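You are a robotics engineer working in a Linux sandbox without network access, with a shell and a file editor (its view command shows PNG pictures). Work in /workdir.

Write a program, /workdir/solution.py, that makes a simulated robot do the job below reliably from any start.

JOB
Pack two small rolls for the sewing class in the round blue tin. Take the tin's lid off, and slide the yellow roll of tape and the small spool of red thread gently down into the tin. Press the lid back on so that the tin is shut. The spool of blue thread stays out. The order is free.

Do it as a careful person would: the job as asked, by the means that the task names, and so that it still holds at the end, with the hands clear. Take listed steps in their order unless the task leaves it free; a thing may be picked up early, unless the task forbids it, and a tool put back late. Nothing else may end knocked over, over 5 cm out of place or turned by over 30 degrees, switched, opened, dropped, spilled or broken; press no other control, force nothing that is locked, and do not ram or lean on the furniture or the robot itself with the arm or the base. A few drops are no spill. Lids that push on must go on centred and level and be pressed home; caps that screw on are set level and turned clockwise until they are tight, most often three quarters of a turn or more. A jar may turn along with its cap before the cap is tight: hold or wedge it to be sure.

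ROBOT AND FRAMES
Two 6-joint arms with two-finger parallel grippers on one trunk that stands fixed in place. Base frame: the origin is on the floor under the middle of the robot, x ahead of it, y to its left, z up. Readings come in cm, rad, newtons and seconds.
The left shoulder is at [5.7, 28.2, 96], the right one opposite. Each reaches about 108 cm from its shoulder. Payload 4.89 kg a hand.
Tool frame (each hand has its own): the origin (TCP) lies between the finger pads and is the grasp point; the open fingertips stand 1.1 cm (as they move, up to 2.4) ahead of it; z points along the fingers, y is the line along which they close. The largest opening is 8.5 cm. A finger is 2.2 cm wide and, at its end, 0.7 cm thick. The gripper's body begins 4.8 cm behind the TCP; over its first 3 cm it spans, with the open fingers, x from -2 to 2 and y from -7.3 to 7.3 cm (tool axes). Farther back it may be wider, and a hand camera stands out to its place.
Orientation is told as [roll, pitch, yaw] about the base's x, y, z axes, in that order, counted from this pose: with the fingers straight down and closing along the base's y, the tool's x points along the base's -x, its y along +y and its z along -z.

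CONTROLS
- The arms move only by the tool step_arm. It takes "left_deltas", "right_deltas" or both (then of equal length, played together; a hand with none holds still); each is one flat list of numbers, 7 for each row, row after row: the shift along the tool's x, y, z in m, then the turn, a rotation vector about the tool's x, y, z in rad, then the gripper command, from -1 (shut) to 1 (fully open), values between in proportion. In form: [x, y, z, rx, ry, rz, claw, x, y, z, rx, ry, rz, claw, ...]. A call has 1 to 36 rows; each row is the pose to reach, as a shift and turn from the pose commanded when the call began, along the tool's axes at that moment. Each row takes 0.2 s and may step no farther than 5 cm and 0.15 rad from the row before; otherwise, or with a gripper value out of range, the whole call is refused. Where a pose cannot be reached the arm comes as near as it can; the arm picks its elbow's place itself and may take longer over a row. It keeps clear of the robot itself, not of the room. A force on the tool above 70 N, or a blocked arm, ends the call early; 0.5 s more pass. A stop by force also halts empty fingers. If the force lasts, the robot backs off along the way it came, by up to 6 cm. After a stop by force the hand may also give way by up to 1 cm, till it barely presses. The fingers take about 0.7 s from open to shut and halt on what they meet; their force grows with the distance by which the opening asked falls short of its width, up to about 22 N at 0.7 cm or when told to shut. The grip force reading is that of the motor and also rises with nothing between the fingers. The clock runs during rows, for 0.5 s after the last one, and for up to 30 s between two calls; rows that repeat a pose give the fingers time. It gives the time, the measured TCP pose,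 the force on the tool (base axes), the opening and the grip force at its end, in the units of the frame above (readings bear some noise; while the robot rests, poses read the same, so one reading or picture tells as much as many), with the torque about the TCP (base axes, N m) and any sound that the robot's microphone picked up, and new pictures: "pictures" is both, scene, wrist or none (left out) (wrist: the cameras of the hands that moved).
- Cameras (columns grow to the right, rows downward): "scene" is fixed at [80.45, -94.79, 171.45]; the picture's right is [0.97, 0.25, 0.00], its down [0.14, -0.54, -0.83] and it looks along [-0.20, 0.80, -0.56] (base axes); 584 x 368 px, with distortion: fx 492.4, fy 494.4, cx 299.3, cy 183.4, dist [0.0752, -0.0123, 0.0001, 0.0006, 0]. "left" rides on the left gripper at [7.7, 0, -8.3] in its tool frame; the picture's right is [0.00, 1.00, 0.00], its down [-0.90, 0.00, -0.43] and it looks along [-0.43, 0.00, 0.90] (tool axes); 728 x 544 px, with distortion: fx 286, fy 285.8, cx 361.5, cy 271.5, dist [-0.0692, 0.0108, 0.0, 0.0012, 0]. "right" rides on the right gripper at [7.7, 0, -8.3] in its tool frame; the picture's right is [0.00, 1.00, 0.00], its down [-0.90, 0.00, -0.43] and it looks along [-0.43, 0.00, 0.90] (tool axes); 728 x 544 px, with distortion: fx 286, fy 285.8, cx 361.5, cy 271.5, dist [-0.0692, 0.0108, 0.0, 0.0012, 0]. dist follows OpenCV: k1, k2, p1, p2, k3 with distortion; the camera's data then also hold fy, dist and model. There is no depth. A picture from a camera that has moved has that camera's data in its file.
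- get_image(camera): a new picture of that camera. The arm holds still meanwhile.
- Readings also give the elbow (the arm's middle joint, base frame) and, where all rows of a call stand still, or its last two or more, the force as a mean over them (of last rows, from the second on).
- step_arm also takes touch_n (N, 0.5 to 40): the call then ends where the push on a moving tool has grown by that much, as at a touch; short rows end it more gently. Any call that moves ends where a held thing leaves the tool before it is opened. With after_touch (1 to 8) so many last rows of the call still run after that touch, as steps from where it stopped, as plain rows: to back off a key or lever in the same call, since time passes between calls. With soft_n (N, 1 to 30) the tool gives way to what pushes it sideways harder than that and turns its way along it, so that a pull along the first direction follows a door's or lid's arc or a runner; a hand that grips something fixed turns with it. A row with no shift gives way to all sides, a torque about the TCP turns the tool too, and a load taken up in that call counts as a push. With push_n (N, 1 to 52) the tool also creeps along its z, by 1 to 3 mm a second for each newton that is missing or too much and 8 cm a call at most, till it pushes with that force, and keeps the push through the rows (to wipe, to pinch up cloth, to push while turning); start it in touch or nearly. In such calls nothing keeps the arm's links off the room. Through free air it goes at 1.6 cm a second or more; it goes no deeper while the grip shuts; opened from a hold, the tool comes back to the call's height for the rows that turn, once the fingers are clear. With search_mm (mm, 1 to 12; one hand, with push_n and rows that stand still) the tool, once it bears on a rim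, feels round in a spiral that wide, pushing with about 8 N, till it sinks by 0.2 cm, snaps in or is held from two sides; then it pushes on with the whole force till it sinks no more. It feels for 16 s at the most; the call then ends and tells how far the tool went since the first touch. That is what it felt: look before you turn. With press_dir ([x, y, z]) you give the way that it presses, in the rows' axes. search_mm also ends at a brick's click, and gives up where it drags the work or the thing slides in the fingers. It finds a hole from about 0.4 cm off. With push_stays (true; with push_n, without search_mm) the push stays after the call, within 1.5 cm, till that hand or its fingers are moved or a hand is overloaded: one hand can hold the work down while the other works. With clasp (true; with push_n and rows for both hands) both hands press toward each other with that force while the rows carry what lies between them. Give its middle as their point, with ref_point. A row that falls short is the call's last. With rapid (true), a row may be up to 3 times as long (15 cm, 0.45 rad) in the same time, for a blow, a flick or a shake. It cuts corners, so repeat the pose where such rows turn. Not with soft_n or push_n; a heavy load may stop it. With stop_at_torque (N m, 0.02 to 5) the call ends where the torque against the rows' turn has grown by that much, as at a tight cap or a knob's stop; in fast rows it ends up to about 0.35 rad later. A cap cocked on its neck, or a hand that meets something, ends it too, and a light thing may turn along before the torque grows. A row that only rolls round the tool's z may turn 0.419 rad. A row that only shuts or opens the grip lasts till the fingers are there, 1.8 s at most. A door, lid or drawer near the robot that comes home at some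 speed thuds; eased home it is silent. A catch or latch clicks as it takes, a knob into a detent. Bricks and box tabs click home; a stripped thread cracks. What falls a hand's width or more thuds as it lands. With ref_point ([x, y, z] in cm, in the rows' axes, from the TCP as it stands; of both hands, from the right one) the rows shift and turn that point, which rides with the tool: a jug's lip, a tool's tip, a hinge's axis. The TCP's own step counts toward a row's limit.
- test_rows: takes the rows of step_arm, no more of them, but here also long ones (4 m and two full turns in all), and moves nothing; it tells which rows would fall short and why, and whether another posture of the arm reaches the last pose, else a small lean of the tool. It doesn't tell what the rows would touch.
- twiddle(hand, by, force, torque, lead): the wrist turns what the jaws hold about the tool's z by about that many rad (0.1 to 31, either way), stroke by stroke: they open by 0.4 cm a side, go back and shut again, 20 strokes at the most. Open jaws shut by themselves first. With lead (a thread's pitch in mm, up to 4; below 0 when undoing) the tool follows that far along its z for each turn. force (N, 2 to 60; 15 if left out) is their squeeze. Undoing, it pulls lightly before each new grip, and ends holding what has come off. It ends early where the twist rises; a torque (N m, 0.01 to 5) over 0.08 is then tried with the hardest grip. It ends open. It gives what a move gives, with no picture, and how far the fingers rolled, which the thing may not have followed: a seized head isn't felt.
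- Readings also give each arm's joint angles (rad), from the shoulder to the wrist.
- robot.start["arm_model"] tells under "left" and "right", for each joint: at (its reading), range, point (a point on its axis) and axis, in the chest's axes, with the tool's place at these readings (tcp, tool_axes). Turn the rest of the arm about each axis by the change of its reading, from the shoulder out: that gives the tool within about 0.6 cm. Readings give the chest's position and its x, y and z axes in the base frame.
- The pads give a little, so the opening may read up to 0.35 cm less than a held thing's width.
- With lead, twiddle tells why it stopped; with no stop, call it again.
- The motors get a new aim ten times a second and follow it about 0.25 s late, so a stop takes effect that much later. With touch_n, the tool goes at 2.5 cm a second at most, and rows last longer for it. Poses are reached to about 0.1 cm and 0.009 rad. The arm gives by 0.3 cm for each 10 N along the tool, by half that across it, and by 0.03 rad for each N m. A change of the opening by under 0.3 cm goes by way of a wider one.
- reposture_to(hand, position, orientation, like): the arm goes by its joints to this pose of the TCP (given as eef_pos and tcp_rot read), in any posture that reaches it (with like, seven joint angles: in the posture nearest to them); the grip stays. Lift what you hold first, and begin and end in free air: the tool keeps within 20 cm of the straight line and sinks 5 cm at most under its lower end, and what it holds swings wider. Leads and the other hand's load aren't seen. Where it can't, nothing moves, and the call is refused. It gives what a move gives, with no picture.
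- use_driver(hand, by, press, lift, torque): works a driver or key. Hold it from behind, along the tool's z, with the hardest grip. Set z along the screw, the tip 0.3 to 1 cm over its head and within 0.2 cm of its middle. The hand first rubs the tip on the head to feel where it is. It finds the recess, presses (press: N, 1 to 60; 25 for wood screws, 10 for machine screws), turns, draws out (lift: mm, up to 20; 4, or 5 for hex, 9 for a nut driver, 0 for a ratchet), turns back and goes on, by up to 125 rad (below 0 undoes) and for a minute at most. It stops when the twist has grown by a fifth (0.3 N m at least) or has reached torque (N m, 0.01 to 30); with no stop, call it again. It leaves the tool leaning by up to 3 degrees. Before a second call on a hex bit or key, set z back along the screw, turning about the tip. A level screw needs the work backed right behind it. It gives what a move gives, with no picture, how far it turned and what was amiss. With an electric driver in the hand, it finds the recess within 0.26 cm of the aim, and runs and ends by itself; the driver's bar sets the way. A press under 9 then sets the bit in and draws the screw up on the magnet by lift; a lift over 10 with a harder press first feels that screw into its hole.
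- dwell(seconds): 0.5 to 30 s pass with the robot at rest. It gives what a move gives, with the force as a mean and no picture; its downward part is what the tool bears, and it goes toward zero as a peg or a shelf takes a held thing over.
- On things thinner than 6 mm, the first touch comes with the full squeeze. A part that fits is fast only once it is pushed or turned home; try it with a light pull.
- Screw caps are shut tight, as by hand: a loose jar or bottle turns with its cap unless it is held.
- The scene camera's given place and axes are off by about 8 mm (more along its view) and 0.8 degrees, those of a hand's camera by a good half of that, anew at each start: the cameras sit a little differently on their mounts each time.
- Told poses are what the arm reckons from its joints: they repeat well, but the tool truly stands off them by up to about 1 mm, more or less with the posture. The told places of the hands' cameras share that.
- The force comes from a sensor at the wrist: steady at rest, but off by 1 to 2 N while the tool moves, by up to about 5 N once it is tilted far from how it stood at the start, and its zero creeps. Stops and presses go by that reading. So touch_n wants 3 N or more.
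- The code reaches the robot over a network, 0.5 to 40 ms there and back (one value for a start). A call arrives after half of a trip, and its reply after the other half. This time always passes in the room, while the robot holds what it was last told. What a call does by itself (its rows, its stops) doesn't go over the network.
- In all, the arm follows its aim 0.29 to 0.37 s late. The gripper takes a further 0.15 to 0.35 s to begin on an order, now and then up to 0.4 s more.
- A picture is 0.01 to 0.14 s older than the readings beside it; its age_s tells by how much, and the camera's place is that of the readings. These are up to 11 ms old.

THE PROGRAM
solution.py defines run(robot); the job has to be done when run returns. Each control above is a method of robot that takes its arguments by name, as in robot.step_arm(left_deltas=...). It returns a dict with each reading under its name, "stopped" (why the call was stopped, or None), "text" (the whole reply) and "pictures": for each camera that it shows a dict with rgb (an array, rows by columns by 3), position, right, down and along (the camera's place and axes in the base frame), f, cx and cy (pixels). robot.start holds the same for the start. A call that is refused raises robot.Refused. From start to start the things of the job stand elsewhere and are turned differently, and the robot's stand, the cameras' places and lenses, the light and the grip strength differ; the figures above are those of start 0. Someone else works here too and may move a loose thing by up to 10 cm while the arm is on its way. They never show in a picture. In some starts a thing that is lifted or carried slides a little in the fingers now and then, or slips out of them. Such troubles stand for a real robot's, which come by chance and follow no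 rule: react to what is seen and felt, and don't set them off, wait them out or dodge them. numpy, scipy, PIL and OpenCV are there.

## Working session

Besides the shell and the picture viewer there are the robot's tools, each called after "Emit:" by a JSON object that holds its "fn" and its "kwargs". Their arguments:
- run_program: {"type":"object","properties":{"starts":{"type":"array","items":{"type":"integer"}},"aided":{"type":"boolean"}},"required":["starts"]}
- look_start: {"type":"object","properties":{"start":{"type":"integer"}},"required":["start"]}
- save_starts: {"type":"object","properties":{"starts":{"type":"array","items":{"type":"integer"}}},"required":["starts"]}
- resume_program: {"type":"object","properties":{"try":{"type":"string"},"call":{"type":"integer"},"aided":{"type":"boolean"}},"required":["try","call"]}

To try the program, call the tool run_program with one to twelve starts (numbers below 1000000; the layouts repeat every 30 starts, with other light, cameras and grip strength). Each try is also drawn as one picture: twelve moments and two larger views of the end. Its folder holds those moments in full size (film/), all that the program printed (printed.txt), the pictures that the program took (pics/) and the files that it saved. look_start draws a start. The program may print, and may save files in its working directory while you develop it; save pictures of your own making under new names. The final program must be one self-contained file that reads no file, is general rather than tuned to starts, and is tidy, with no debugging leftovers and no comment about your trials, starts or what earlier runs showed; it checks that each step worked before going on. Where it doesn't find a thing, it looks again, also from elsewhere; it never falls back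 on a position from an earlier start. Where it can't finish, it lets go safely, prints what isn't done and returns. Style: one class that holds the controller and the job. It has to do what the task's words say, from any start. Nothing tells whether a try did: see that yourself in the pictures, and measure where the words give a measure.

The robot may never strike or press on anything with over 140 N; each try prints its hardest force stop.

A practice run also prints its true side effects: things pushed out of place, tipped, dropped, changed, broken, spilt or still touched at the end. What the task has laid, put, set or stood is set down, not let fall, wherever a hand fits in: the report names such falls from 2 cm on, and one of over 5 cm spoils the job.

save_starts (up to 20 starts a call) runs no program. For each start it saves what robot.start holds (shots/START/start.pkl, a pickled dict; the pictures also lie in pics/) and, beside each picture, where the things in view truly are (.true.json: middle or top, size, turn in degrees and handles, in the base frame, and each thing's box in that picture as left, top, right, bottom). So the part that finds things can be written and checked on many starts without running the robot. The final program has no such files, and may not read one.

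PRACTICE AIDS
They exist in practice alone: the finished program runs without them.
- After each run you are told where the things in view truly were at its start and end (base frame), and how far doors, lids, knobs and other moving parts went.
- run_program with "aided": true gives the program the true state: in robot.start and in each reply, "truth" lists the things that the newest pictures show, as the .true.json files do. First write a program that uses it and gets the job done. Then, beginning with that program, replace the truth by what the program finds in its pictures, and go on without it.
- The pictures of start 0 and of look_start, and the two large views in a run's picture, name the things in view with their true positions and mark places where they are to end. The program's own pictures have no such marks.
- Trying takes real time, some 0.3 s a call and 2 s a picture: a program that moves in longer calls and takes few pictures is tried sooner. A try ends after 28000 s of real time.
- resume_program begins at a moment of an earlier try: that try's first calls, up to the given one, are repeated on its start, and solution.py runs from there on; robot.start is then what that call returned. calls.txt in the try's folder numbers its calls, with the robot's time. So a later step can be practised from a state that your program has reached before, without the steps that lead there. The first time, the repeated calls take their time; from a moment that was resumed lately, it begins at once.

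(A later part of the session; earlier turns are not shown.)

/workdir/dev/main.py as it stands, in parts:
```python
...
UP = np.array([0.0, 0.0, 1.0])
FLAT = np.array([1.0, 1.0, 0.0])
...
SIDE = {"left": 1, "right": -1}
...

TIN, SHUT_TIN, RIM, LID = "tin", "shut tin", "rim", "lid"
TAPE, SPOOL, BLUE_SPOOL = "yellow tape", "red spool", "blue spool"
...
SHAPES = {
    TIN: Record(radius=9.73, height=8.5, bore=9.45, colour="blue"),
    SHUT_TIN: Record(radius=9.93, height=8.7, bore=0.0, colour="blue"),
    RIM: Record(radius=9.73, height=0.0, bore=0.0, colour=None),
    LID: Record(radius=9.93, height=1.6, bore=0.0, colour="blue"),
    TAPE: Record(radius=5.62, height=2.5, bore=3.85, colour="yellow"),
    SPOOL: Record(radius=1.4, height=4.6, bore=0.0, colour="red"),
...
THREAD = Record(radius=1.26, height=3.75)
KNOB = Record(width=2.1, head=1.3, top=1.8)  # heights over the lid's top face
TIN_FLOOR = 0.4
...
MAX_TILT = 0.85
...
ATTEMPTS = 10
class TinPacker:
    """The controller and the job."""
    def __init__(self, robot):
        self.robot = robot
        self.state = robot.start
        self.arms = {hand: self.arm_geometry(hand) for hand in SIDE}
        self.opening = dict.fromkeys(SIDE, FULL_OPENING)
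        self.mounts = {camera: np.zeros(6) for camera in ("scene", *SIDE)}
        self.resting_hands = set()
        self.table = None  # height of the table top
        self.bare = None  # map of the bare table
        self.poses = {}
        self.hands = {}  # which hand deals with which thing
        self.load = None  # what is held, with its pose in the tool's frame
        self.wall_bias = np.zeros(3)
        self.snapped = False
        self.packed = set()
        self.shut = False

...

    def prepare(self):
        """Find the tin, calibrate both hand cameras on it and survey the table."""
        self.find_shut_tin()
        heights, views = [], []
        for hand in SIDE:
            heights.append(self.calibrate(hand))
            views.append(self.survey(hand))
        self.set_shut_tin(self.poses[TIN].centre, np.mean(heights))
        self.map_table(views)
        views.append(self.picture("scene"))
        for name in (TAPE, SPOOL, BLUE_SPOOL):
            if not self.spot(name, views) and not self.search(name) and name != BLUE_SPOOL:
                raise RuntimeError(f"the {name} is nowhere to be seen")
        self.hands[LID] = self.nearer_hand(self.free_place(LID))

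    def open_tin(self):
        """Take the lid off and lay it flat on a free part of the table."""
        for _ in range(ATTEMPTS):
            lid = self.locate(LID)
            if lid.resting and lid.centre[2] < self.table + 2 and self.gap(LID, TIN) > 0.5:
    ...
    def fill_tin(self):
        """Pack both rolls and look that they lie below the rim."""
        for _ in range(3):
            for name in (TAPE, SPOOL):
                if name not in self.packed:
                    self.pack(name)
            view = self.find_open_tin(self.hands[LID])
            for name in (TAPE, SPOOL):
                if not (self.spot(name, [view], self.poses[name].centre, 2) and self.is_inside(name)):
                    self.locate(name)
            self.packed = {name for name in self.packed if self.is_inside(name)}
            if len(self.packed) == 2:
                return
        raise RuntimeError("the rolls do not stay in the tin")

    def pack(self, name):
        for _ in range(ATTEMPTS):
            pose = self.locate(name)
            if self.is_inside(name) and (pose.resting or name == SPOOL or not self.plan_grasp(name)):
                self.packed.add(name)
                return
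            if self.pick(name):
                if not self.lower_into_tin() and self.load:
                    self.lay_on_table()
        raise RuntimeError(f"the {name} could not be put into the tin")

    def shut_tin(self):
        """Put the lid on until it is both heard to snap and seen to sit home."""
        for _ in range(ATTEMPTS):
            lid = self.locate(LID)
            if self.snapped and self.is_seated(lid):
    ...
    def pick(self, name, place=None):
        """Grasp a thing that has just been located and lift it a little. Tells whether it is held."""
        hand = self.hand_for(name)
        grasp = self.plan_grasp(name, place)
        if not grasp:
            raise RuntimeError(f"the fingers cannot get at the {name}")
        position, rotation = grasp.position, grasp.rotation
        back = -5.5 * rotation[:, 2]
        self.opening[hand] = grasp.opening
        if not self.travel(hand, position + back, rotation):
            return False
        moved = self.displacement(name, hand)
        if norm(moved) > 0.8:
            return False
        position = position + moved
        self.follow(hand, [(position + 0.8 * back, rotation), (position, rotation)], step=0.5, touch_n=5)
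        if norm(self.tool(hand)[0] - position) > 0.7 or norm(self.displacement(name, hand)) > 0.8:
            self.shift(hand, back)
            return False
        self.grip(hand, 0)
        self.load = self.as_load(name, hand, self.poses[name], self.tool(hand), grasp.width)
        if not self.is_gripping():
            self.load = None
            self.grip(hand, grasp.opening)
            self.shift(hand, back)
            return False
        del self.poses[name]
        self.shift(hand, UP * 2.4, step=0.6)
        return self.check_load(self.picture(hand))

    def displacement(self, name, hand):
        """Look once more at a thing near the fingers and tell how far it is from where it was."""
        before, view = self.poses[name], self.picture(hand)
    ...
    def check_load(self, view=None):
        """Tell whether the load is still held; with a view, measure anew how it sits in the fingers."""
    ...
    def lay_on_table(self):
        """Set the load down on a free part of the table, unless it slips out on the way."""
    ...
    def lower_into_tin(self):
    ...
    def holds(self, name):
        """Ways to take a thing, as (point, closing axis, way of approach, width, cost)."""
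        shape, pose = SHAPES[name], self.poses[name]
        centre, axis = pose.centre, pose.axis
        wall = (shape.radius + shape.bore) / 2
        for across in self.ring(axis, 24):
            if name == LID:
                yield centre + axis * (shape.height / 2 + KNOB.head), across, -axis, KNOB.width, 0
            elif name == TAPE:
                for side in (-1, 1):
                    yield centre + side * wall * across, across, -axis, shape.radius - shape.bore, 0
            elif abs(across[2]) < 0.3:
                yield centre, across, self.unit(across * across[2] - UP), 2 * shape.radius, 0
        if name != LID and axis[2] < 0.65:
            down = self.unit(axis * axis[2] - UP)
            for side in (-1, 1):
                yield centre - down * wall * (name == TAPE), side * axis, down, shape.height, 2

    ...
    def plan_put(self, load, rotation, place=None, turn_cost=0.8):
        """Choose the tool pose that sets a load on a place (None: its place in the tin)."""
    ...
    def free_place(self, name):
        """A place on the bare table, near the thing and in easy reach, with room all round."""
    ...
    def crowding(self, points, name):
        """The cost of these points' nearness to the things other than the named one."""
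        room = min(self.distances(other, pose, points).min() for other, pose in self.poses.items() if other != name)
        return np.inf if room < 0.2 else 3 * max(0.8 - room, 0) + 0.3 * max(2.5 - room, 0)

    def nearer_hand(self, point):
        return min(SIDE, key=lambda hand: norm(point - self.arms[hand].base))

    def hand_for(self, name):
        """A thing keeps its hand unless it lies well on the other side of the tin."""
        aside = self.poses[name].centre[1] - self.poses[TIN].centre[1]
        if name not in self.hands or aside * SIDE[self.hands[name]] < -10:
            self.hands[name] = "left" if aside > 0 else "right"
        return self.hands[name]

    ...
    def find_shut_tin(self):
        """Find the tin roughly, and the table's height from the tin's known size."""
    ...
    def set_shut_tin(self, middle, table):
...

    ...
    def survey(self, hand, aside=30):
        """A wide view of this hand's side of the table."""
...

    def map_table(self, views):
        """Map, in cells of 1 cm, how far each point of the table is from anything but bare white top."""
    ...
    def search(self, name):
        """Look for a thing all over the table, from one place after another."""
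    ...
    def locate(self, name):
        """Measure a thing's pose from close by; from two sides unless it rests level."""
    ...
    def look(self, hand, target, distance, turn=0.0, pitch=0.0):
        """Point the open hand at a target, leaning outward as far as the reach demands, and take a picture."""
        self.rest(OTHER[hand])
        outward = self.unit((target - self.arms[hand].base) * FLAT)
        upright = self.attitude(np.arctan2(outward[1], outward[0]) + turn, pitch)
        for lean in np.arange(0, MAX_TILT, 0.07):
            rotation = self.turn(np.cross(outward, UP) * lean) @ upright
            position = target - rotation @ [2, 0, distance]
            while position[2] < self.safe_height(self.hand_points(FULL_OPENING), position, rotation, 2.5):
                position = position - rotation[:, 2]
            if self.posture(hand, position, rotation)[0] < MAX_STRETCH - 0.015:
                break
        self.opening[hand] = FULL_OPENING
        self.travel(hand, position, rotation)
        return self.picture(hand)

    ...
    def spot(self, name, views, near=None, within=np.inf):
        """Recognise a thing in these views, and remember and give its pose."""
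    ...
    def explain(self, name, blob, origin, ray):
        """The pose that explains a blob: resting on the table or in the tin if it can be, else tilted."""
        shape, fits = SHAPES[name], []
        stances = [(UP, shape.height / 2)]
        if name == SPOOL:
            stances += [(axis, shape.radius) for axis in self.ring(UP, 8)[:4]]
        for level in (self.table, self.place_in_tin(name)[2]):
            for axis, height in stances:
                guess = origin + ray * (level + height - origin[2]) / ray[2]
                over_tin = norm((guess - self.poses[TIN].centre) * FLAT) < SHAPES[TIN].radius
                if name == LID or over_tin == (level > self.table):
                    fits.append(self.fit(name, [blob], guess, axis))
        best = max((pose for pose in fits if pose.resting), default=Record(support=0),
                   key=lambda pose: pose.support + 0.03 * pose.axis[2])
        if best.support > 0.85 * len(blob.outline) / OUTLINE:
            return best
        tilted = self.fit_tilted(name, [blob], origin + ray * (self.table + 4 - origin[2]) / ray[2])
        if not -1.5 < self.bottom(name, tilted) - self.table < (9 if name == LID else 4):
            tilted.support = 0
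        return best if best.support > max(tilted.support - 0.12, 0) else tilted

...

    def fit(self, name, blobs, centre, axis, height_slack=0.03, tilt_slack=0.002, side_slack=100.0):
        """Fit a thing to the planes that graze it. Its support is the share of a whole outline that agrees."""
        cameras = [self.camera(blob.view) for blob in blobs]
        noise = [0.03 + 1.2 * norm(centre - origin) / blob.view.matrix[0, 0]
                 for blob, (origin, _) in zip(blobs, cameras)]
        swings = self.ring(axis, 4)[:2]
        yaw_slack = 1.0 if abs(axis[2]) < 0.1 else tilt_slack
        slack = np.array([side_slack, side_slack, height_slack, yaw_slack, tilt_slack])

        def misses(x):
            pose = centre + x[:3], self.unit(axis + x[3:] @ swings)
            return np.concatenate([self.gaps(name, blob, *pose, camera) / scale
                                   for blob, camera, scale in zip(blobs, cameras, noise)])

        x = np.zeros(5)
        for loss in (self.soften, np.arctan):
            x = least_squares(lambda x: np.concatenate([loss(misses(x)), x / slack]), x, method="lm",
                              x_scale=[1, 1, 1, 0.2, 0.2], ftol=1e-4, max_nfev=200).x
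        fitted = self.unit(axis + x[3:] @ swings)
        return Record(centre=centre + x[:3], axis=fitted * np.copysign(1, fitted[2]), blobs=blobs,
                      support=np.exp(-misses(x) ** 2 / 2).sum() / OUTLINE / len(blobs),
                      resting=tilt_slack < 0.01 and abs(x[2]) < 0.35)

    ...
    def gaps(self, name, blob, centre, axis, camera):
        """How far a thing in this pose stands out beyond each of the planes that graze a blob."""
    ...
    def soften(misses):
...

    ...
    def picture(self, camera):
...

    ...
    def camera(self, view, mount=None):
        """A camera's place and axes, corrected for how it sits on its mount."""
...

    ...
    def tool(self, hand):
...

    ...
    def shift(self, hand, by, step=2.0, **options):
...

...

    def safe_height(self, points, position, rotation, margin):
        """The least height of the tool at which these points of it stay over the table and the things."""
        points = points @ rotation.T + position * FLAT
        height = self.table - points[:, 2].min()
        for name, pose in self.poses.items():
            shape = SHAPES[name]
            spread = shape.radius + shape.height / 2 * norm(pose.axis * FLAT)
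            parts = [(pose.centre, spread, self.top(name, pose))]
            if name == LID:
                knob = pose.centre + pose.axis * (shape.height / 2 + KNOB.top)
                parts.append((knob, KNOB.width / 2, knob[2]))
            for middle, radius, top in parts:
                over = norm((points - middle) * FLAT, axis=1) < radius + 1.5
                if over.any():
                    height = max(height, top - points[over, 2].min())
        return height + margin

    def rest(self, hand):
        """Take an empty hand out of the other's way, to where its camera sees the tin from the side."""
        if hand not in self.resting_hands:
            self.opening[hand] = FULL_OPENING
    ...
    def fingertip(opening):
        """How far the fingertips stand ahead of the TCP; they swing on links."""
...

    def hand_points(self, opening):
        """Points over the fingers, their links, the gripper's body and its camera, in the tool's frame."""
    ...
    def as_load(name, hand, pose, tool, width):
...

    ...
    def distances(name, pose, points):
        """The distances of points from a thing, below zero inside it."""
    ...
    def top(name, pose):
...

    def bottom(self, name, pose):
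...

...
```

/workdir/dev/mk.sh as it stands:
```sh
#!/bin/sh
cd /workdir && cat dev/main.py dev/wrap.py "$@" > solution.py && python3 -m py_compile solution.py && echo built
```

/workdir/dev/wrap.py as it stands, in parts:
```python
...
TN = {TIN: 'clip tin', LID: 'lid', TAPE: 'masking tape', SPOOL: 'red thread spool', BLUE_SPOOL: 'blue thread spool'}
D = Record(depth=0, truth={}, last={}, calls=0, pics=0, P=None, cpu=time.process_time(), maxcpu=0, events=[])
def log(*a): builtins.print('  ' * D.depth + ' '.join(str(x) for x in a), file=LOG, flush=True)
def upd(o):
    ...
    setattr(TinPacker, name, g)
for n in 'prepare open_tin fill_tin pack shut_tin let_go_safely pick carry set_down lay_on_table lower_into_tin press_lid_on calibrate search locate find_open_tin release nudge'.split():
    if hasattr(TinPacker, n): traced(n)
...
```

View /workdir/pics/a.png

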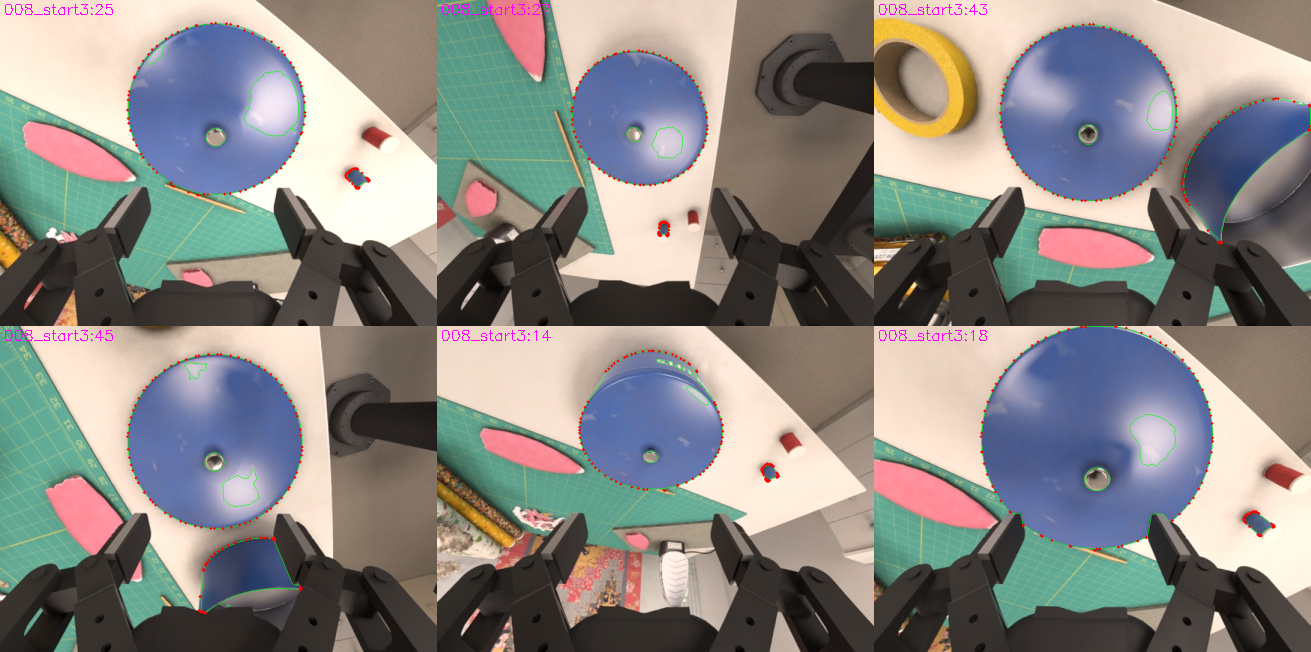

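```bash
cd /workdir && cat > dev/ed.py <<'EOF'
class Ed:
    def __init__(s, f='/workdir/dev/main.py'): s.f=f; s.s=open(f).read()
    def rep(s, a, b, n=1):
        assert s.s.count(a) >= 1, ('missing', a)
        assert n != 1 or s.s.count(a) == 1, ('many', a)
        s.s = s.s.replace(a, b); return s
    def fn(s, name, text):
        import re
        m = re.search(r'(    @staticmethod\n)?    def %s\(' % name, s.s); assert m, name
        e = re.compile(r'\n\n(?=    (def |@|# ---)|\ndef )').search(s.s, m.end())
        s.s = s.s[:m.start()] + (text.strip('\n') + s.s[e.start():] if text else s.s[e.start()+2:]); return s
    def save(s): open(s.f,'w').write(s.s)
EOF
cd dev && python3 - <<'EOF'
from ed import Ed
e=Ed()
e.fn('prepare','''
    def prepare(self):
        """Find the tin, calibrate both hand cameras on it and survey the table."""
        self.find_shut_tin()
        sightings, heights, views = {}, [], []
        for hand in SIDE:
            sightings[hand] = self.circle_tin(hand)
            heights.append(self.table)
            views.append(self.survey(hand))
        for hand in SIDE:
            self.set_shut_tin(self.poses[TIN].centre, np.mean(heights))
            self.calibrate(hand, sightings[hand], height_slack=0.005)
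        self.map_table(views)
        views.append(self.picture("scene"))
        for name in (TAPE, SPOOL, BLUE_SPOOL):
            if not self.spot(name, views) and not self.search(name) and name != BLUE_SPOOL:
                raise RuntimeError(f"the {name} is nowhere to be seen")
        self.hands[LID] = self.nearer_hand(self.free_place(LID))
''')
e.fn('calibrate','''
    def circle_tin(self, hand):
        """See the shut tin from several sides, until the views agree."""
        for _ in range(4):
            blobs = []
            for distance, turn, pitch in ((17, 0, 0.5), (12, -1.2, 0.25), (7, 0, 0), (12, 1.2, 0.25)):
                view = self.look(hand, self.poses[LID].centre, distance, turn * SIDE[hand], pitch)
                fits = [self.fit(SHUT_TIN, [blob], self.poses[TIN].centre, UP, height_slack=5)
                        for blob in self.blobs(view, SHUT_TIN)[:2]]
                tin = max(fits, key=lambda pose: pose.support, default=None)
                if not tin or tin.support < 0.3:
                    break
                blobs += tin.blobs
                self.set_shut_tin(tin.centre, self.bottom(SHUT_TIN, tin))
            else:
                if self.calibrate(hand, blobs, height_slack=5):
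                    return blobs
        raise RuntimeError(f"the {hand} camera's views of the tin do not agree")

    def calibrate(self, hand, blobs, height_slack):
        """Learn from views of the shut tin where it is and how the camera sits on its mount."""
        guess = self.poses[TIN].centre

        def misses(x):
            return [self.gaps(SHUT_TIN, blob, guess + x[6:], UP, self.camera(blob.view, x[:6])) for blob in blobs]

        slack = np.array([0.4] * 3 + [0.007] * 3 + [100, 100, height_slack])
        x = least_squares(lambda x: np.r_[self.soften(np.concatenate(misses(x)) / 0.05), x / slack],
                          np.zeros(9), method="lm", x_scale="jac").x
        if max(np.median(np.abs(miss)) for miss in misses(x)) > 0.07 or norm(x[:3]) > 2.5:
            return False
        self.mounts[hand] = x[:6]
        self.set_shut_tin(guess + x[6:], guess[2] + x[8] - SHAPES[SHUT_TIN].height / 2)
        return True
''')
e.rep("        guess = self.poses[TIN].centre\n\n        def misses","        guess = self.poses[TIN].centre * FLAT + UP * (self.table + SHAPES[SHUT_TIN].height / 2)\n\n        def misses")
e.rep("guess[2] + x[8] - SHAPES[SHUT_TIN].height / 2)","self.table + x[8])")
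e.rep("axis, height_slack=0.03,","axis, height_slack=0.06,").rep("abs(x[2]) < 0.35)","abs(x[2]) < 0.5)")
# knob as a shape
e.rep('TIN, SHUT_TIN, RIM, LID = "tin", "shut tin", "rim", "lid"','TIN, SHUT_TIN, RIM, LID, KNOB = "tin", "shut tin", "rim", "lid", "knob"')
e.rep('''    TAPE: Record(radius=5.62''','''    KNOB: Record(radius=1.05, height=1.8, bore=0.0, colour=None),
    TAPE: Record(radius=5.62''')
e.rep("KNOB = Record(width=2.1, head=1.3, top=1.8)  # heights over the lid's top face","KNOB_HEAD = 1.3  # height of its widest part over the lid")
e.rep("KNOB.head), across, -axis, KNOB.width, 0","KNOB_HEAD), across, -axis, 2 * SHAPES[KNOB].radius, 0")
e.fn('safe_height','''
    def safe_height(self, points, position, rotation, margin):
        """The least height of the tool at which these points of it stay over the table and the things."""
        points = points @ rotation.T + position * FLAT
        height = self.table - points[:, 2].min()
        for name, pose in self.obstacles():
            spread = SHAPES[name].radius + SHAPES[name].height / 2 * norm(pose.axis * FLAT)
            over = norm((points - pose.centre) * FLAT, axis=1) < spread + 1.5
            if over.any():
                height = max(height, self.top(name, pose) - points[over, 2].min())
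        return height + margin

    def obstacles(self, but=None):
        for name, pose in self.poses.items():
            if name != but:
                yield name, pose
                if name == LID:
                    rise = (SHAPES[LID].height + SHAPES[KNOB].height) / 2
                    yield KNOB, Record(centre=pose.centre + pose.axis * rise, axis=pose.axis)
''')
e.rep("for other, pose in self.poses.items() if other != name)\n        return np.inf if room","for other, pose in self.obstacles(but=name))\n        return np.inf if room")
e.fn('plan_grasp','''
    def grasps(self, name):
        """Tool poses for the holds, at several leans, depths and openings, that keep the fingers off the floor."""
        hand, pose = self.hand_for(name), self.poses[name]
        floor = self.table + TIN_FLOOR * self.is_over_tin(pose.centre) + 0.45
        for point, across, approach, width, extra in self.holds(name):
            for lean in (0, 0.15, -0.15, 0.3, -0.3, 0.55, -0.55):
                along = self.turn(across * lean) @ approach
                tilt = np.arccos(np.clip(-along[2], -1, 1))
                if tilt > MAX_TILT:
                    continue
                rotation = np.column_stack([np.cross(across, along), across, along])
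                deepest = (KNOB_HEAD - 0.4 - 1.1 * abs(np.sin(lean))) / np.cos(lean) if name == LID else 1.0
                dip = 1.1 * abs(rotation[2, 0]) + (width / 2 + 1.5) * abs(across[2])
                deepest = min(deepest, (point[2] - dip - floor) / -along[2])
                strain = max(self.strain(hand, point - along + UP * lift, rotation) for lift in (0, 5))
                for depth, spare in ((deepest, 2.6), (deepest, 1.4), (deepest - 0.8, 1.4)):
                    if depth > (0.15 if name == LID else -0.3):
                        position = point + along * (depth - self.fingertip(width))
                        cost = extra + 3 * abs(lean) + 1.5 * tilt + strain + 0.5 * (2.6 - spare) + 2 * (1 - depth)
                        cost += sum(3 for place, frame in self.failed_grasps
                                    if norm(place - position) < 1.5 and abs(frame[:, 1] @ across) > 0.95)
                        yield Record(position=position, rotation=rotation, width=width,
                                     opening=width + spare, cost=cost)

    def plan_grasp(self, name, place=None):
        """Choose the grasp that is most upright, well in reach, clear of all else and fit to put the thing."""
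        hand, pose = self.hand_for(name), self.poses[name]
        best, put_costs = Record(cost=np.inf), {}
        for grasp in sorted(self.grasps(name), key=lambda grasp: grasp.cost):
            if grasp.cost >= best.cost:
                break
            points = self.hand_points(grasp.opening) @ grasp.rotation.T + grasp.position
            points = np.vstack([points - back * grasp.rotation[:, 2] for back in (0, 2, 4)])
            if points[:, 2].min() < self.table + 0.2 or self.distances(name, pose, points).min() < 0.05:
                continue
            grasp.cost += self.crowding(points, name)
            if grasp.cost < best.cost:
                load = self.as_load(name, hand, pose, (grasp.position, grasp.rotation), grasp.width)
                key = tuple(np.round([*load.centre, *load.axis], 1))
                if key not in put_costs:
                    goal = self.plan_put(load, grasp.rotation, place, turn_cost=0)
                    put_costs[key] = min(goal.cost, 5) if goal else 6
                grasp.cost += put_costs[key]
                best = min(best, grasp, key=lambda option: option.cost)
        return best if best.cost < np.inf else None
''')
e.fn('is_inside','''
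    def is_over_tin(self, point):
        return norm((point - self.poses[TIN].centre) * FLAT) < SHAPES[TIN].bore

    def is_inside(self, name):
        pose = self.poses[name]
        return self.is_over_tin(pose.centre) and self.top(name, pose) < self.top(TIN, self.poses[TIN]) - 0.3
''')
e.rep('''                over_tin = norm((guess - self.poses[TIN].centre) * FLAT) < SHAPES[TIN].radius
                if name == LID or over_tin == (level > self.table):''','''                if name == LID or self.is_over_tin(guess) == (level > self.table):''')
e.rep("        self.wall_bias = np.zeros(3)\n","        self.failed_grasps = []\n        self.wall_bias = np.zeros(3)\n")
e.rep('''        if norm(self.tool(hand)[0] - position) > 0.7 or norm(self.displacement(name, hand)) > 0.8:
            self.shift(hand, back)''','''        self.failed_grasps.append((position, rotation))
        if norm(self.tool(hand)[0] - position) > 0.7 or norm(self.displacement(name, hand)) > 0.8:
            self.shift(hand, back)''')
e.rep('''        self.shift(hand, UP * 2.4, step=0.6)
        return self.check_load(self.picture(hand))''','''        self.shift(hand, UP * 2.4, step=0.6)
        if not self.check_load(self.picture(hand)):
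            return False
        self.failed_grasps.clear()
        return True''')
e.fn('pack','''
    def pack(self, name):
        """Set a roll down in the tin. One that has slipped into it is taken again and set right, if a hand fits."""
        placed = False
        for attempt in range(ATTEMPTS):
            pose = self.locate(name)
            settled = placed and (pose.resting or name == SPOOL)
            if self.is_inside(name) and (settled or attempt > ATTEMPTS / 2 or not self.plan_grasp(name)):
                self.packed.add(name)
                return
            placed = self.pick(name) and self.lower_into_tin()
            if self.load:
                self.lay_on_table()
        raise RuntimeError(f"the {name} could not be put into the tin")
''')
e.save()
w=Ed('/workdir/dev/wrap.py'); w.rep("press_lid_on calibrate","press_lid_on circle_tin calibrate").save()
EOF
cd ..; cat > dev/inj.py <<'EOF'
# ---- fault injection
import os
INJ = Record(plan=None, on=False)
_carry = TinPacker.carry
def carry(self, *a, **k):
    INJ.on = True
    try: return _carry(self, *a, **k)
    finally: INJ.on = False
TinPacker.carry = carry
def inject(s, kw):
    P = D.P
    if INJ.plan is None:
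        INJ.plan = plan(np.random.default_rng(int(np.sum(s.start['pictures']['scene']['rgb'])))); log('PLAN', INJ.plan)
    if not (INJ.on and P.load): return kw
    phase = {LID: 'on' if P.packed else 'off', TAPE: 'tape', SPOOL: 'spool'}[P.load.name]
    if phase not in INJ.plan: return kw
    key = P.load.hand + '_deltas'; rows = np.reshape(kw[key], (-1, 7)); p, R = P.tool(P.load.hand)
    dist = [norm((p + R @ r[:3] * 100 + R @ P.turn(r[3:6]) @ P.load.centre - P.poses[TIN].centre) * FLAT) for r in rows]
    k = int(np.argmin(np.abs(np.array(dist) - INJ.plan.pop(phase))))
    rows = np.vstack([rows[:k + 1], rows[[k, k, k]]]); rows[k:, 6] = (P.load.width + 1.2) / 4.25 - 1
    s.r.step_arm(**{key: rows.ravel().tolist()}); s.r.dwell(seconds=1.5); upd(s.r.get_image(camera='scene'));  upd(s.r.get_image(camera=P.load.hand)); D.calls += 4
    t = D.truth.get(TN[P.load.name]) or dict(centre=0, tilt='?')
    D.events.append(f"DROP-{phase}@{D.calls}:{dist[k]:.0f}->{np.round(t['centre'] - P.poses[TIN].centre * FLAT)}/{t['tilt']}"); log(D.events[-1])
    return {key: [0, 0, 0, 0, 0, 0, -1.0]}
EOF
cat > dev/plan.py <<'EOF'
def plan(r): return dict(off=r.uniform(1, 17), tape=r.uniform(4, 15), spool=r.uniform(3, 16), on=r.uniform(1, 17))
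EOF
dev/mk.sh dev/inj.py dev/plan.py
```

```text
built
```

Emit:
{"fn": "run_program", "kwargs": {"starts": [3,6,7,11,12,16,17,18], "aided": true}}

```text
start 3: the program ran to its end; ended at 259 s after 197 calls; force stops 0; side effects: spool red was dropped, not set down; picture: runs/009_start3/film.png
truly, at the start (base frame, cm): clip tin middle [78.0, 0.0, 94.2], turned -90.0 degrees; masking tape middle [77.2, -42.8, 91.2], turned 40.0 degrees; red thread spool middle [67.7, 25.0, 92.3], turned -118.0 degrees; lid middle [78.0, 0.0, 98.8], turned -90.0 degrees
truly, at the end (base frame, cm): clip tin middle [78.1, 0.0, 94.2], turned -90.0 degrees; masking tape middle [77.1, 2.0, 91.6], turned -55.0 degrees; red thread spool middle [77.7, 1.2, 91.8], turned 13.0 degrees; blue thread spool middle [75.0, 30.0, 92.3], turned -90.0 degrees; lid middle [78.1, 0.0, 98.8], turned -90.0 degrees; plush rabbit leg middle [106.6, -43.1, 106.6], turned to 0.3 degrees (shut 0.0, open 50.0); yellow floral bunny ear middle [97.8, -17.3, 91.1], its own corners [[95.0, -11.2, 91.1], [95.2, -26.9, 91.0], [101.1, -26.7, 91.0], [100.2, -11.0, 91.1]], 100% lying open
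truly, parts that move: plush rabbit leg turns from 0 (shut) to 50 (open) degrees: 0.3 at the start, 0.3 to 0.3 on the way, 0.3 at the end; plush rabbit leg turns from 0 (shut) to 50 (open) degrees: 0.3 at the start, 0.3 to 0.3 on the way, 0.3 at the end; plush rabbit leg turns from 0 (shut) to 50 (open) degrees: -0.6 at the start, -0.6 to -0.6 on the way, -0.6 at the end; plush rabbit arm turns from 0 (shut) to 50 (open) degrees: 0.5 at the start, 0.5 to 0.5 on the way, 0.5 at the end; plush rabbit head turns from 0 (shut) to 30 (open) degrees: -0.3 at the start, -0.3 to -0.3 on the way, -0.3 at the end; plush rabbit ear turns from 0 (shut) to 70 (open) degrees: 0.8 at the start, 0.8 to 0.8 on the way, 0.8 at the end
The lid slipped out of the fingers.
The yellow tape slipped out of the fingers.
The red spool slipped out of the fingers.
The lid slipped out of the fingers.
Done: both rolls are in the tin and it is shut.
calls 197 pics 81 t 259.4 cpu 9 max 0.6 DROP-off@36:5->[ 1. -6. 99.]/12 DROP-tape@80:9->[  0. -16.  93.]/176 lower_into_tin@86 DROP-spool@123:8->[-0.  1. 92.]/90 lower_into_tin@129 DROP-on@152:16->[  1. -14.  96.]/29 press_lid_on@158

start 6: the program ran to its end; ended at 306 s after 221 calls; force stops 0; side effects: none; picture: runs/009_start6/film.png
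truly, at the start (base frame, cm): clip tin middle [73.0, 5.0, 94.2], turned -90.0 degrees; masking tape middle [72.9, -17.4, 91.2], turned -150.0 degrees; red thread spool middle [65.1, 20.3, 92.3], turned 66.0 degrees; lid middle [73.0, 5.0, 98.8], turned -90.0 degrees; blue thread spool middle [70.0, 35.0, 92.3], turned -90.0 degrees
truly, at the end (base frame, cm): clip tin middle [73.0, 5.0, 94.2], turned -90.0 degrees; masking tape middle [73.6, 2.8, 91.6], turned -109.0 degrees; red thread spool middle [73.6, 2.8, 91.8], turned 146.0 degrees; blue thread spool middle [70.0, 35.0, 92.3], turned -90.0 degrees; lid middle [73.0, 5.0, 98.8], turned -90.0 degrees; plush rabbit leg middle [101.6, -38.1, 106.6], turned to 0.3 degrees (shut 0.0, open 50.0)
truly, parts that move: plush rabbit leg turns from 0 (shut) to 50 (open) degrees: 0.3 at the start, 0.3 to 0.3 on the way, 0.3 at the end; plush rabbit leg turns from 0 (shut) to 50 (open) degrees: 0.3 at the start, 0.3 to 0.3 on the way, 0.3 at the end; plush rabbit leg turns from 0 (shut) to 50 (open) degrees: -0.6 at the start, -0.6 to -0.6 on the way, -0.6 at the end; plush rabbit head turns from 0 (shut) to 30 (open) degrees: -0.3 at the start, -0.3 to -0.3 on the way, -0.3 at the end; plush rabbit arm turns from 0 (shut) to 50 (open) degrees: -0.4 at the start, -0.4 to 0.5 on the way, 0.5 at the end; plush rabbit ear turns from 0 (shut) to 70 (open) degrees: -0.8 at the start, -0.8 to 0.8 on the way, 0.8 at the end; plush rabbit arm turns from 0 (shut) to 50 (open) degrees: 0.5 at the start, 0.5 to 0.5 on the way, 0.5 at the end; plush rabbit arm turns from 0 (shut) to 50 (open) degrees: -0.4 at the start, -0.4 to -0.4 on the way, -0.4 at the end
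The lid slipped out of the fingers.
The red spool slipped out of the fingers.
The lid slipped out of the fingers.
Done: both rolls are in the tin and it is shut.
calls 221 pics 89 t 305.9 cpu 12 max 1.6 DROP-off@36:14->[ -0. -15.  97.]/21 DROP-tape@80:6->[ 0. -6. 99.]/26 lower_into_tin@81 DROP-spool@126:14->[-9. 10. 91.]/90 lower_into_tin@132 lower_into_tin@142 DROP-on@188:9->[  0. -13.  97.]/33 press_lid_on@194

start 7: the program ran to its end; ended at 305 s after 215 calls; force stops 0; side effects: none; picture: runs/009_start7/film.png
truly, at the start (base frame, cm): clip tin middle [78.0, 5.0, 94.2], turned -90.0 degrees; masking tape middle [82.4, -42.3, 91.2], turned -77.0 degrees; red thread spool middle [86.1, 19.6, 92.3], turned 86.0 degrees; lid middle [78.0, 5.0, 98.8], turned -90.0 degrees
truly, at the end (base frame, cm): clip tin middle [78.0, 5.0, 94.2], turned -90.0 degrees; masking tape middle [79.0, 7.1, 91.6], turned -72.0 degrees; red thread spool middle [78.8, 7.1, 92.7], turned 90.0 degrees; blue thread spool middle [75.0, 35.0, 92.3], turned -90.0 degrees; lid middle [78.0, 5.0, 98.8], turned -92.0 degrees; plush rabbit leg middle [106.6, -38.1, 106.6], turned to 0.3 degrees (shut 0.0, open 50.0); yellow floral bunny ear middle [97.8, -12.2, 91.1], its own corners [[95.0, -6.2, 91.1], [95.2, -21.8, 91.0], [101.1, -21.6, 91.0], [100.2, -6.0, 91.1]], 100% lying open
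truly, parts that move: plush rabbit leg turns from 0 (shut) to 50 (open) degrees: 0.3 at the start, 0.3 to 0.3 on the way, 0.3 at the end; plush rabbit leg turns from 0 (shut) to 50 (open) degrees: -0.6 at the start, -0.6 to -0.6 on the way, -0.6 at the end; plush rabbit arm turns from 0 (shut) to 50 (open) degrees: 0.5 at the start, 0.5 to 0.5 on the way, 0.5 at the end; plush rabbit leg turns from 0 (shut) to 50 (open) degrees: 0.3 at the start, 0.3 to 0.3 on the way, 0.3 at the end; plush rabbit ear turns from 0 (shut) to 70 (open) degrees: 0.8 at the start, 0.8 to 0.8 on the way, 0.8 at the end; plush rabbit head turns from 0 (shut) to 30 (open) degrees: -0.3 at the start, -0.3 to -0.3 on the way, -0.3 at the end; plush rabbit arm turns from 0 (shut) to 50 (open) degrees: 0.5 at the start, 0.5 to 0.5 on the way, 0.5 at the end; plush rabbit ear turns from 0 (shut) to 70 (open) degrees: 0.8 at the start, 0.8 to 0.8 on the way, 0.8 at the end
The lid slipped out of the fingers.
The yellow tape slipped out of the fingers.
The red spool slipped out of the fingers.
The lid slipped out of the fingers.
Done: both rolls are in the tin and it is shut.
calls 215 pics 87 t 305.0 cpu 12 max 1.1 DROP-off@36:17->[ -0. -15.  96.]/29 DROP-tape@80:6->[  1.  -7. 100.]/5 lower_into_tin@86 lower_into_tin@96 DROP-spool@137:2->[ 1.  3. 93.]/0 lower_into_tin@143 DROP-on@182:3->[ -0.  -4. 100.]/10 press_lid_on@188

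start 11: the program ran to its end; ended at 309 s after 227 calls; force stops 0; side effects: none; picture: runs/009_start11/film.png
truly, at the start (base frame, cm): clip tin middle [73.0, -5.0, 94.2], turned -90.0 degrees; masking tape middle [69.1, -37.4, 91.2], turned 29.0 degrees; red thread spool middle [61.0, 19.4, 92.3], turned -117.0 degrees; lid middle [73.0, -5.0, 98.8], turned -90.0 degrees
truly, at the end (base frame, cm): clip tin middle [73.0, -5.0, 94.2], turned -90.0 degrees; masking tape middle [72.9, -7.3, 91.6], turned 132.0 degrees; red thread spool middle [73.1, -7.3, 92.7], turned -113.0 degrees; blue thread spool middle [70.0, 25.0, 92.3], turned -90.0 degrees; lid middle [73.0, -5.0, 98.8], turned -90.0 degrees; plush rabbit leg middle [101.6, -48.1, 106.6], turned to 0.3 degrees (shut 0.0, open 50.0); yellow floral bunny ear middle [92.8, -22.2, 91.1], its own corners [[90.0, -16.2, 91.1], [90.2, -31.8, 91.0], [96.1, -31.6, 91.0], [95.2, -16.0, 91.1]], 100% lying open
truly, parts that move: plush rabbit leg turns from 0 (shut) to 50 (open) degrees: 0.3 at the start, 0.3 to 0.3 on the way, 0.3 at the end; plush rabbit leg turns from 0 (shut) to 50 (open) degrees: 0.3 at the start, 0.3 to 0.3 on the way, 0.3 at the end; plush rabbit leg turns from 0 (shut) to 50 (open) degrees: -0.6 at the start, -0.6 to -0.6 on the way, -0.6 at the end; plush rabbit head turns from 0 (shut) to 30 (open) degrees: -0.3 at the start, -0.3 to -0.3 on the way, -0.3 at the end; plush rabbit arm turns from 0 (shut) to 50 (open) degrees: -0.4 at the start, -0.4 to 0.5 on the way, 0.5 at the end; plush rabbit arm turns from 0 (shut) to 50 (open) degrees: 0.5 at the start, 0.5 to 0.5 on the way, 0.5 at the end; plush rabbit ear turns from 0 (shut) to 70 (open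) degrees: 0.8 at the start, -0.8 to 0.8 on the way, 0.8 at the end; plush rabbit arm turns from 0 (shut) to 50 (open) degrees: -0.4 at the start, -0.4 to -0.4 on the way, -0.4 at the end
The lid slipped out of the fingers.
The yellow tape slipped out of the fingers.
The yellow tape slipped out of the fingers.
The red spool slipped out of the fingers.
The lid slipped out of the fingers.
Done: both rolls are in the tin and it is shut.
calls 227 pics 92 t 309.0 cpu 12 max 0.8 DROP-off@36:6->[ -0.  -5. 100.]/11 pick-tape@70 DROP-tape@84:9->[ 11. -12.  95.]/90 lower_into_tin@90 lower_into_tin@102 DROP-spool@143:3->[-2.  2. 95.]/0 lower_into_tin@149 DROP-on@194:17->[  0. -16.  96.]/27 press_lid_on@200

start 12: the program ran to its end; ended at 347 s after 250 calls; force stops 0; side effects: none; picture: runs/009_start12/film.png
truly, at the start (base frame, cm): clip tin middle [73.0, 5.0, 94.2], turned -90.0 degrees; masking tape middle [76.9, -32.0, 91.2], turned -44.0 degrees; red thread spool middle [80.2, 31.4, 92.3], turned -167.0 degrees; lid middle [73.0, 5.0, 98.8], turned -90.0 degrees; blue thread spool middle [70.0, 35.0, 92.3], turned -90.0 degrees
truly, at the end (base frame, cm): clip tin middle [72.9, 5.1, 94.2], turned -90.0 degrees; masking tape middle [73.5, 2.9, 91.6], turned -31.0 degrees; red thread spool middle [73.6, 3.0, 92.7], turned 117.0 degrees; blue thread spool middle [70.0, 35.0, 92.3], turned -90.0 degrees; lid middle [72.9, 5.1, 98.8], turned -90.0 degrees; plush rabbit leg middle [101.6, -38.1, 106.6], turned to 0.3 degrees (shut 0.0, open 50.0); yellow floral bunny ear middle [92.8, -12.2, 91.1], its own corners [[90.0, -6.2, 91.1], [90.2, -21.8, 91.0], [96.1, -21.6, 91.0], [95.2, -6.0, 91.1]], 100% lying open
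truly, parts that move: plush rabbit leg turns from 0 (shut) to 50 (open) degrees: 0.3 at the start, 0.3 to 0.3 on the way, 0.3 at the end; plush rabbit arm turns from 0 (shut) to 50 (open) degrees: 0.5 at the start, 0.5 to 0.5 on the way, 0.5 at the end; plush rabbit head turns from 0 (shut) to 30 (open) degrees: -0.3 at the start, -0.3 to -0.3 on the way, -0.3 at the end; plush rabbit leg turns from 0 (shut) to 50 (open) degrees: 0.3 at the start, 0.3 to 0.3 on the way, 0.3 at the end; plush rabbit leg turns from 0 (shut) to 50 (open) degrees: -0.6 at the start, -0.6 to -0.6 on the way, -0.6 at the end; plush rabbit ear turns from 0 (shut) to 70 (open) degrees: 0.8 at the start, 0.8 to 0.8 on the way, 0.8 at the end; plush rabbit arm turns from 0 (shut) to 50 (open) degrees: 0.5 at the start, 0.5 to 0.5 on the way, 0.5 at the end; plush rabbit ear turns from 0 (shut) to 70 (open) degrees: 0.8 at the start, 0.8 to 0.8 on the way, 0.8 at the end
The lid slipped out of the fingers.
The yellow tape slipped out of the fingers.
The red spool slipped out of the fingers.
The lid slipped out of the fingers.
Done: both rolls are in the tin and it is shut.
calls 250 pics 102 t 347.4 cpu 14 max 1.8 DROP-off@36:6->[ -0.  -6. 100.]/11 DROP-tape@80:10->[  1. -11.  99.]/16 lower_into_tin@86 lower_into_tin@98 DROP-spool@140:6->[ 3.  5. 93.]/0 lower_into_tin@146 lower_into_tin@156 DROP-on@205:3->[ -0.  -5. 100.]/11 press_lid_on@211

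start 16: the program ran to its end; ended at 295 s after 211 calls; force stops 0; side effects: none; picture: runs/009_start16/film.png
truly, at the start (base frame, cm): clip tin middle [73.0, 0.0, 94.2], turned -90.0 degrees; masking tape middle [69.5, -25.3, 91.2], turned -37.0 degrees; red thread spool middle [77.9, 40.1, 92.3], turned 99.0 degrees; blue thread spool middle [70.0, 30.0, 92.3], turned -90.0 degrees; lid middle [73.0, 0.0, 98.8], turned -90.0 degrees
truly, at the end (base frame, cm): clip tin middle [73.0, -0.1, 94.2], turned -90.0 degrees; masking tape middle [73.0, -2.4, 91.6], turned -58.0 degrees; red thread spool middle [73.5, -2.9, 91.8], turned 139.0 degrees; blue thread spool middle [70.0, 30.0, 92.3], turned -90.0 degrees; lid middle [73.0, -0.1, 98.8], turned -86.0 degrees; plush rabbit leg middle [101.6, -43.1, 106.6], turned to 0.3 degrees (shut 0.0, open 50.0); yellow floral bunny ear middle [92.8, -17.3, 91.1], its own corners [[90.0, -11.2, 91.1], [90.2, -26.9, 91.0], [96.1, -26.7, 91.0], [95.2, -11.0, 91.1]], 100% lying open
truly, parts that move: plush rabbit leg turns from 0 (shut) to 50 (open) degrees: 0.3 at the start, 0.3 to 0.3 on the way, 0.3 at the end; plush rabbit leg turns from 0 (shut) to 50 (open) degrees: 0.3 at the start, 0.3 to 0.3 on the way, 0.3 at the end; plush rabbit leg turns from 0 (shut) to 50 (open) degrees: -0.6 at the start, -0.6 to -0.6 on the way, -0.6 at the end; plush rabbit head turns from 0 (shut) to 30 (open) degrees: -0.3 at the start, -0.3 to -0.3 on the way, -0.3 at the end; plush rabbit arm turns from 0 (shut) to 50 (open) degrees: -0.4 at the start, -0.4 to 0.5 on the way, 0.5 at the end; plush rabbit arm turns from 0 (shut) to 50 (open) degrees: 0.5 at the start, 0.5 to 0.5 on the way, 0.5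 at the end; plush rabbit ear turns from 0 (shut) to 70 (open) degrees: 0.8 at the start, 0.8 to 0.8 on the way, 0.8 at the end; plush rabbit arm turns from 0 (shut) to 50 (open) degrees: -0.4 at the start, -0.4 to -0.4 on the way, -0.4 at the end
The lid slipped out of the fingers.
The yellow tape slipped out of the fingers.
The red spool slipped out of the fingers.
The lid slipped out of the fingers.
Done: both rolls are in the tin and it is shut.
calls 211 pics 86 t 294.9 cpu 12 max 0.9 DROP-off@36:6->[ 0. -7. 99.]/12 pick-lid@48 DROP-tape@86:6->[-1. -6. 99.]/23 lower_into_tin@92 DROP-spool@127:3->[-1.  6. 92.]/90 lower_into_tin@133 search-spool@138 DROP-on@178:14->[  0. -14.  96.]/29 press_lid_on@184

start 17: the program ran to its end; ended at 136 s after 111 calls; force stops 0; side effects: none; picture: runs/009_start17/film.png
truly, at the start (base frame, cm): clip tin middle [78.0, -5.0, 94.2], turned -90.0 degrees; masking tape middle [83.4, -23.4, 91.2], turned 11.0 degrees; red thread spool middle [86.2, 24.4, 92.3], turned 42.0 degrees; lid middle [78.0, -5.0, 98.8], turned -90.0 degrees
truly, at the end (base frame, cm): clip tin middle [78.0, -5.0, 94.2], turned -90.0 degrees; masking tape middle [80.0, -18.9, 95.6], turned 6.0 degrees; clip tin top [78.0, -5.0, 90.4], turned -90.0 degrees; red thread spool middle [86.2, 24.4, 92.3], turned 42.0 degrees; blue thread spool middle [75.0, 25.0, 92.3], turned -90.0 degrees; lid middle [77.0, -42.9, 91.7], turned -85.0 degrees; plush rabbit leg middle [106.6, -48.1, 106.6], turned to 0.3 degrees (shut 0.0, open 50.0); yellow floral bunny ear middle [97.8, -22.3, 91.1], its own corners [[95.0, -16.2, 91.1], [95.2, -31.9, 91.0], [101.1, -31.7, 91.0], [100.2, -16.0, 91.1]], 100% lying open
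truly, parts that move: plush rabbit leg turns from 0 (shut) to 50 (open) degrees: 0.3 at the start, 0.3 to 0.3 on the way, 0.3 at the end; plush rabbit leg turns from 0 (shut) to 50 (open) degrees: 0.3 at the start, 0.3 to 0.3 on the way, 0.3 at the end; plush rabbit leg turns from 0 (shut) to 50 (open) degrees: -0.6 at the start, -0.6 to -0.6 on the way, -0.6 at the end; plush rabbit head turns from 0 (shut) to 30 (open) degrees: -0.3 at the start, -0.3 to -0.3 on the way, -0.3 at the end; plush rabbit arm turns from 0 (shut) to 50 (open) degrees: -0.4 at the start, -0.4 to 0.5 on the way, 0.5 at the end; plush rabbit arm turns from 0 (shut) to 50 (open) degrees: 0.5 at the start, 0.5 to 0.5 on the way, 0.5 at the end; plush rabbit ear turns from 0 (shut) to 70 (open) degrees: 0.8 at the start, -0.8 to 0.8 on the way, 0.8 at the end; plush rabbit arm turns from 0 (shut) to 50 (open) degrees: -0.4 at the start, -0.4 to -0.4 on the way, -0.4 at the end
The lid slipped out of the fingers.
The yellow tape slipped out of the fingers.
Stopping: the yellow tape cannot be found.
Not done: the yellow tape is not in the tin; the red spool is not in the tin; the lid has not been pressed back on.
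calls 111 pics 50 t 136.1 cpu 6 max 1.6 DROP-off@36:8->[ -2. -19.  96.]/25 DROP-tape@80:9->[  2. -14.  96.]/90 lower_into_tin@86 search-tape@91 search-tape@104

start 18: the program ran to its end; ended at 238 s after 191 calls; force stops 0; side effects: none; picture: runs/009_start18/film.png
truly, at the start (base frame, cm): clip tin middle [78.0, -5.0, 94.2], turned -90.0 degrees; masking tape middle [71.6, -49.7, 91.2], turned -174.0 degrees; red thread spool middle [79.2, 12.5, 92.3], turned -147.0 degrees; lid middle [78.0, -5.0, 98.8], turned -90.0 degrees
truly, at the end (base frame, cm): clip tin middle [78.0, -4.9, 94.2], turned -90.0 degrees; masking tape middle [78.0, -7.2, 91.6], turned -167.0 degrees; clip tin top [78.0, -4.9, 90.4], turned -90.0 degrees; red thread spool middle [69.9, 13.7, 92.3], turned -141.0 degrees; blue thread spool middle [75.0, 25.0, 92.3], turned -90.0 degrees; lid middle [77.9, -30.0, 91.7], turned -92.0 degrees; plush rabbit leg middle [106.6, -48.1, 106.6], turned to 0.3 degrees (shut 0.0, open 50.0); yellow floral bunny ear middle [97.8, -22.2, 91.1], its own corners [[95.0, -16.2, 91.1], [95.2, -31.8, 91.0], [101.1, -31.6, 91.0], [100.2, -16.0, 91.1]], 100% lying open
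truly, parts that move: plush rabbit leg turns from 0 (shut) to 50 (open) degrees: 0.3 at the start, 0.3 to 0.3 on the way, 0.3 at the end; plush rabbit leg turns from 0 (shut) to 50 (open) degrees: 0.3 at the start, 0.3 to 0.3 on the way, 0.3 at the end; plush rabbit leg turns from 0 (shut) to 50 (open) degrees: -0.6 at the start, -0.6 to -0.6 on the way, -0.6 at the end; plush rabbit head turns from 0 (shut) to 30 (open) degrees: -0.3 at the start, -0.3 to -0.3 on the way, -0.3 at the end; plush rabbit arm turns from 0 (shut) to 50 (open) degrees: 0.5 at the start, 0.5 to 0.5 on the way, 0.5 at the end; plush rabbit ear turns from 0 (shut) to 70 (open) degrees: 0.8 at the start, 0.8 to 0.8 on the way, 0.8 at the end
The lid slipped out of the fingers.
The yellow tape slipped out of the fingers.
The red spool slipped out of the fingers.
Stopping: there is no place to lay the red spool.
Not done: the red spool is not in the tin; the lid has not been pressed back on.
calls 191 pics 84 t 238.2 cpu 20 max 2.8 DROP-off@36:5->[ -0. -14.  96.]/30 DROP-tape@80:8->[-0. -3. 92.]/0 lower_into_tin@86 pick-tape@90 DROP-spool@125:6->[ 0.  5. 93.]/0 lower_into_tin@131 lower_into_tin@141 set_down@152 set_down@166 set_down@180
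```

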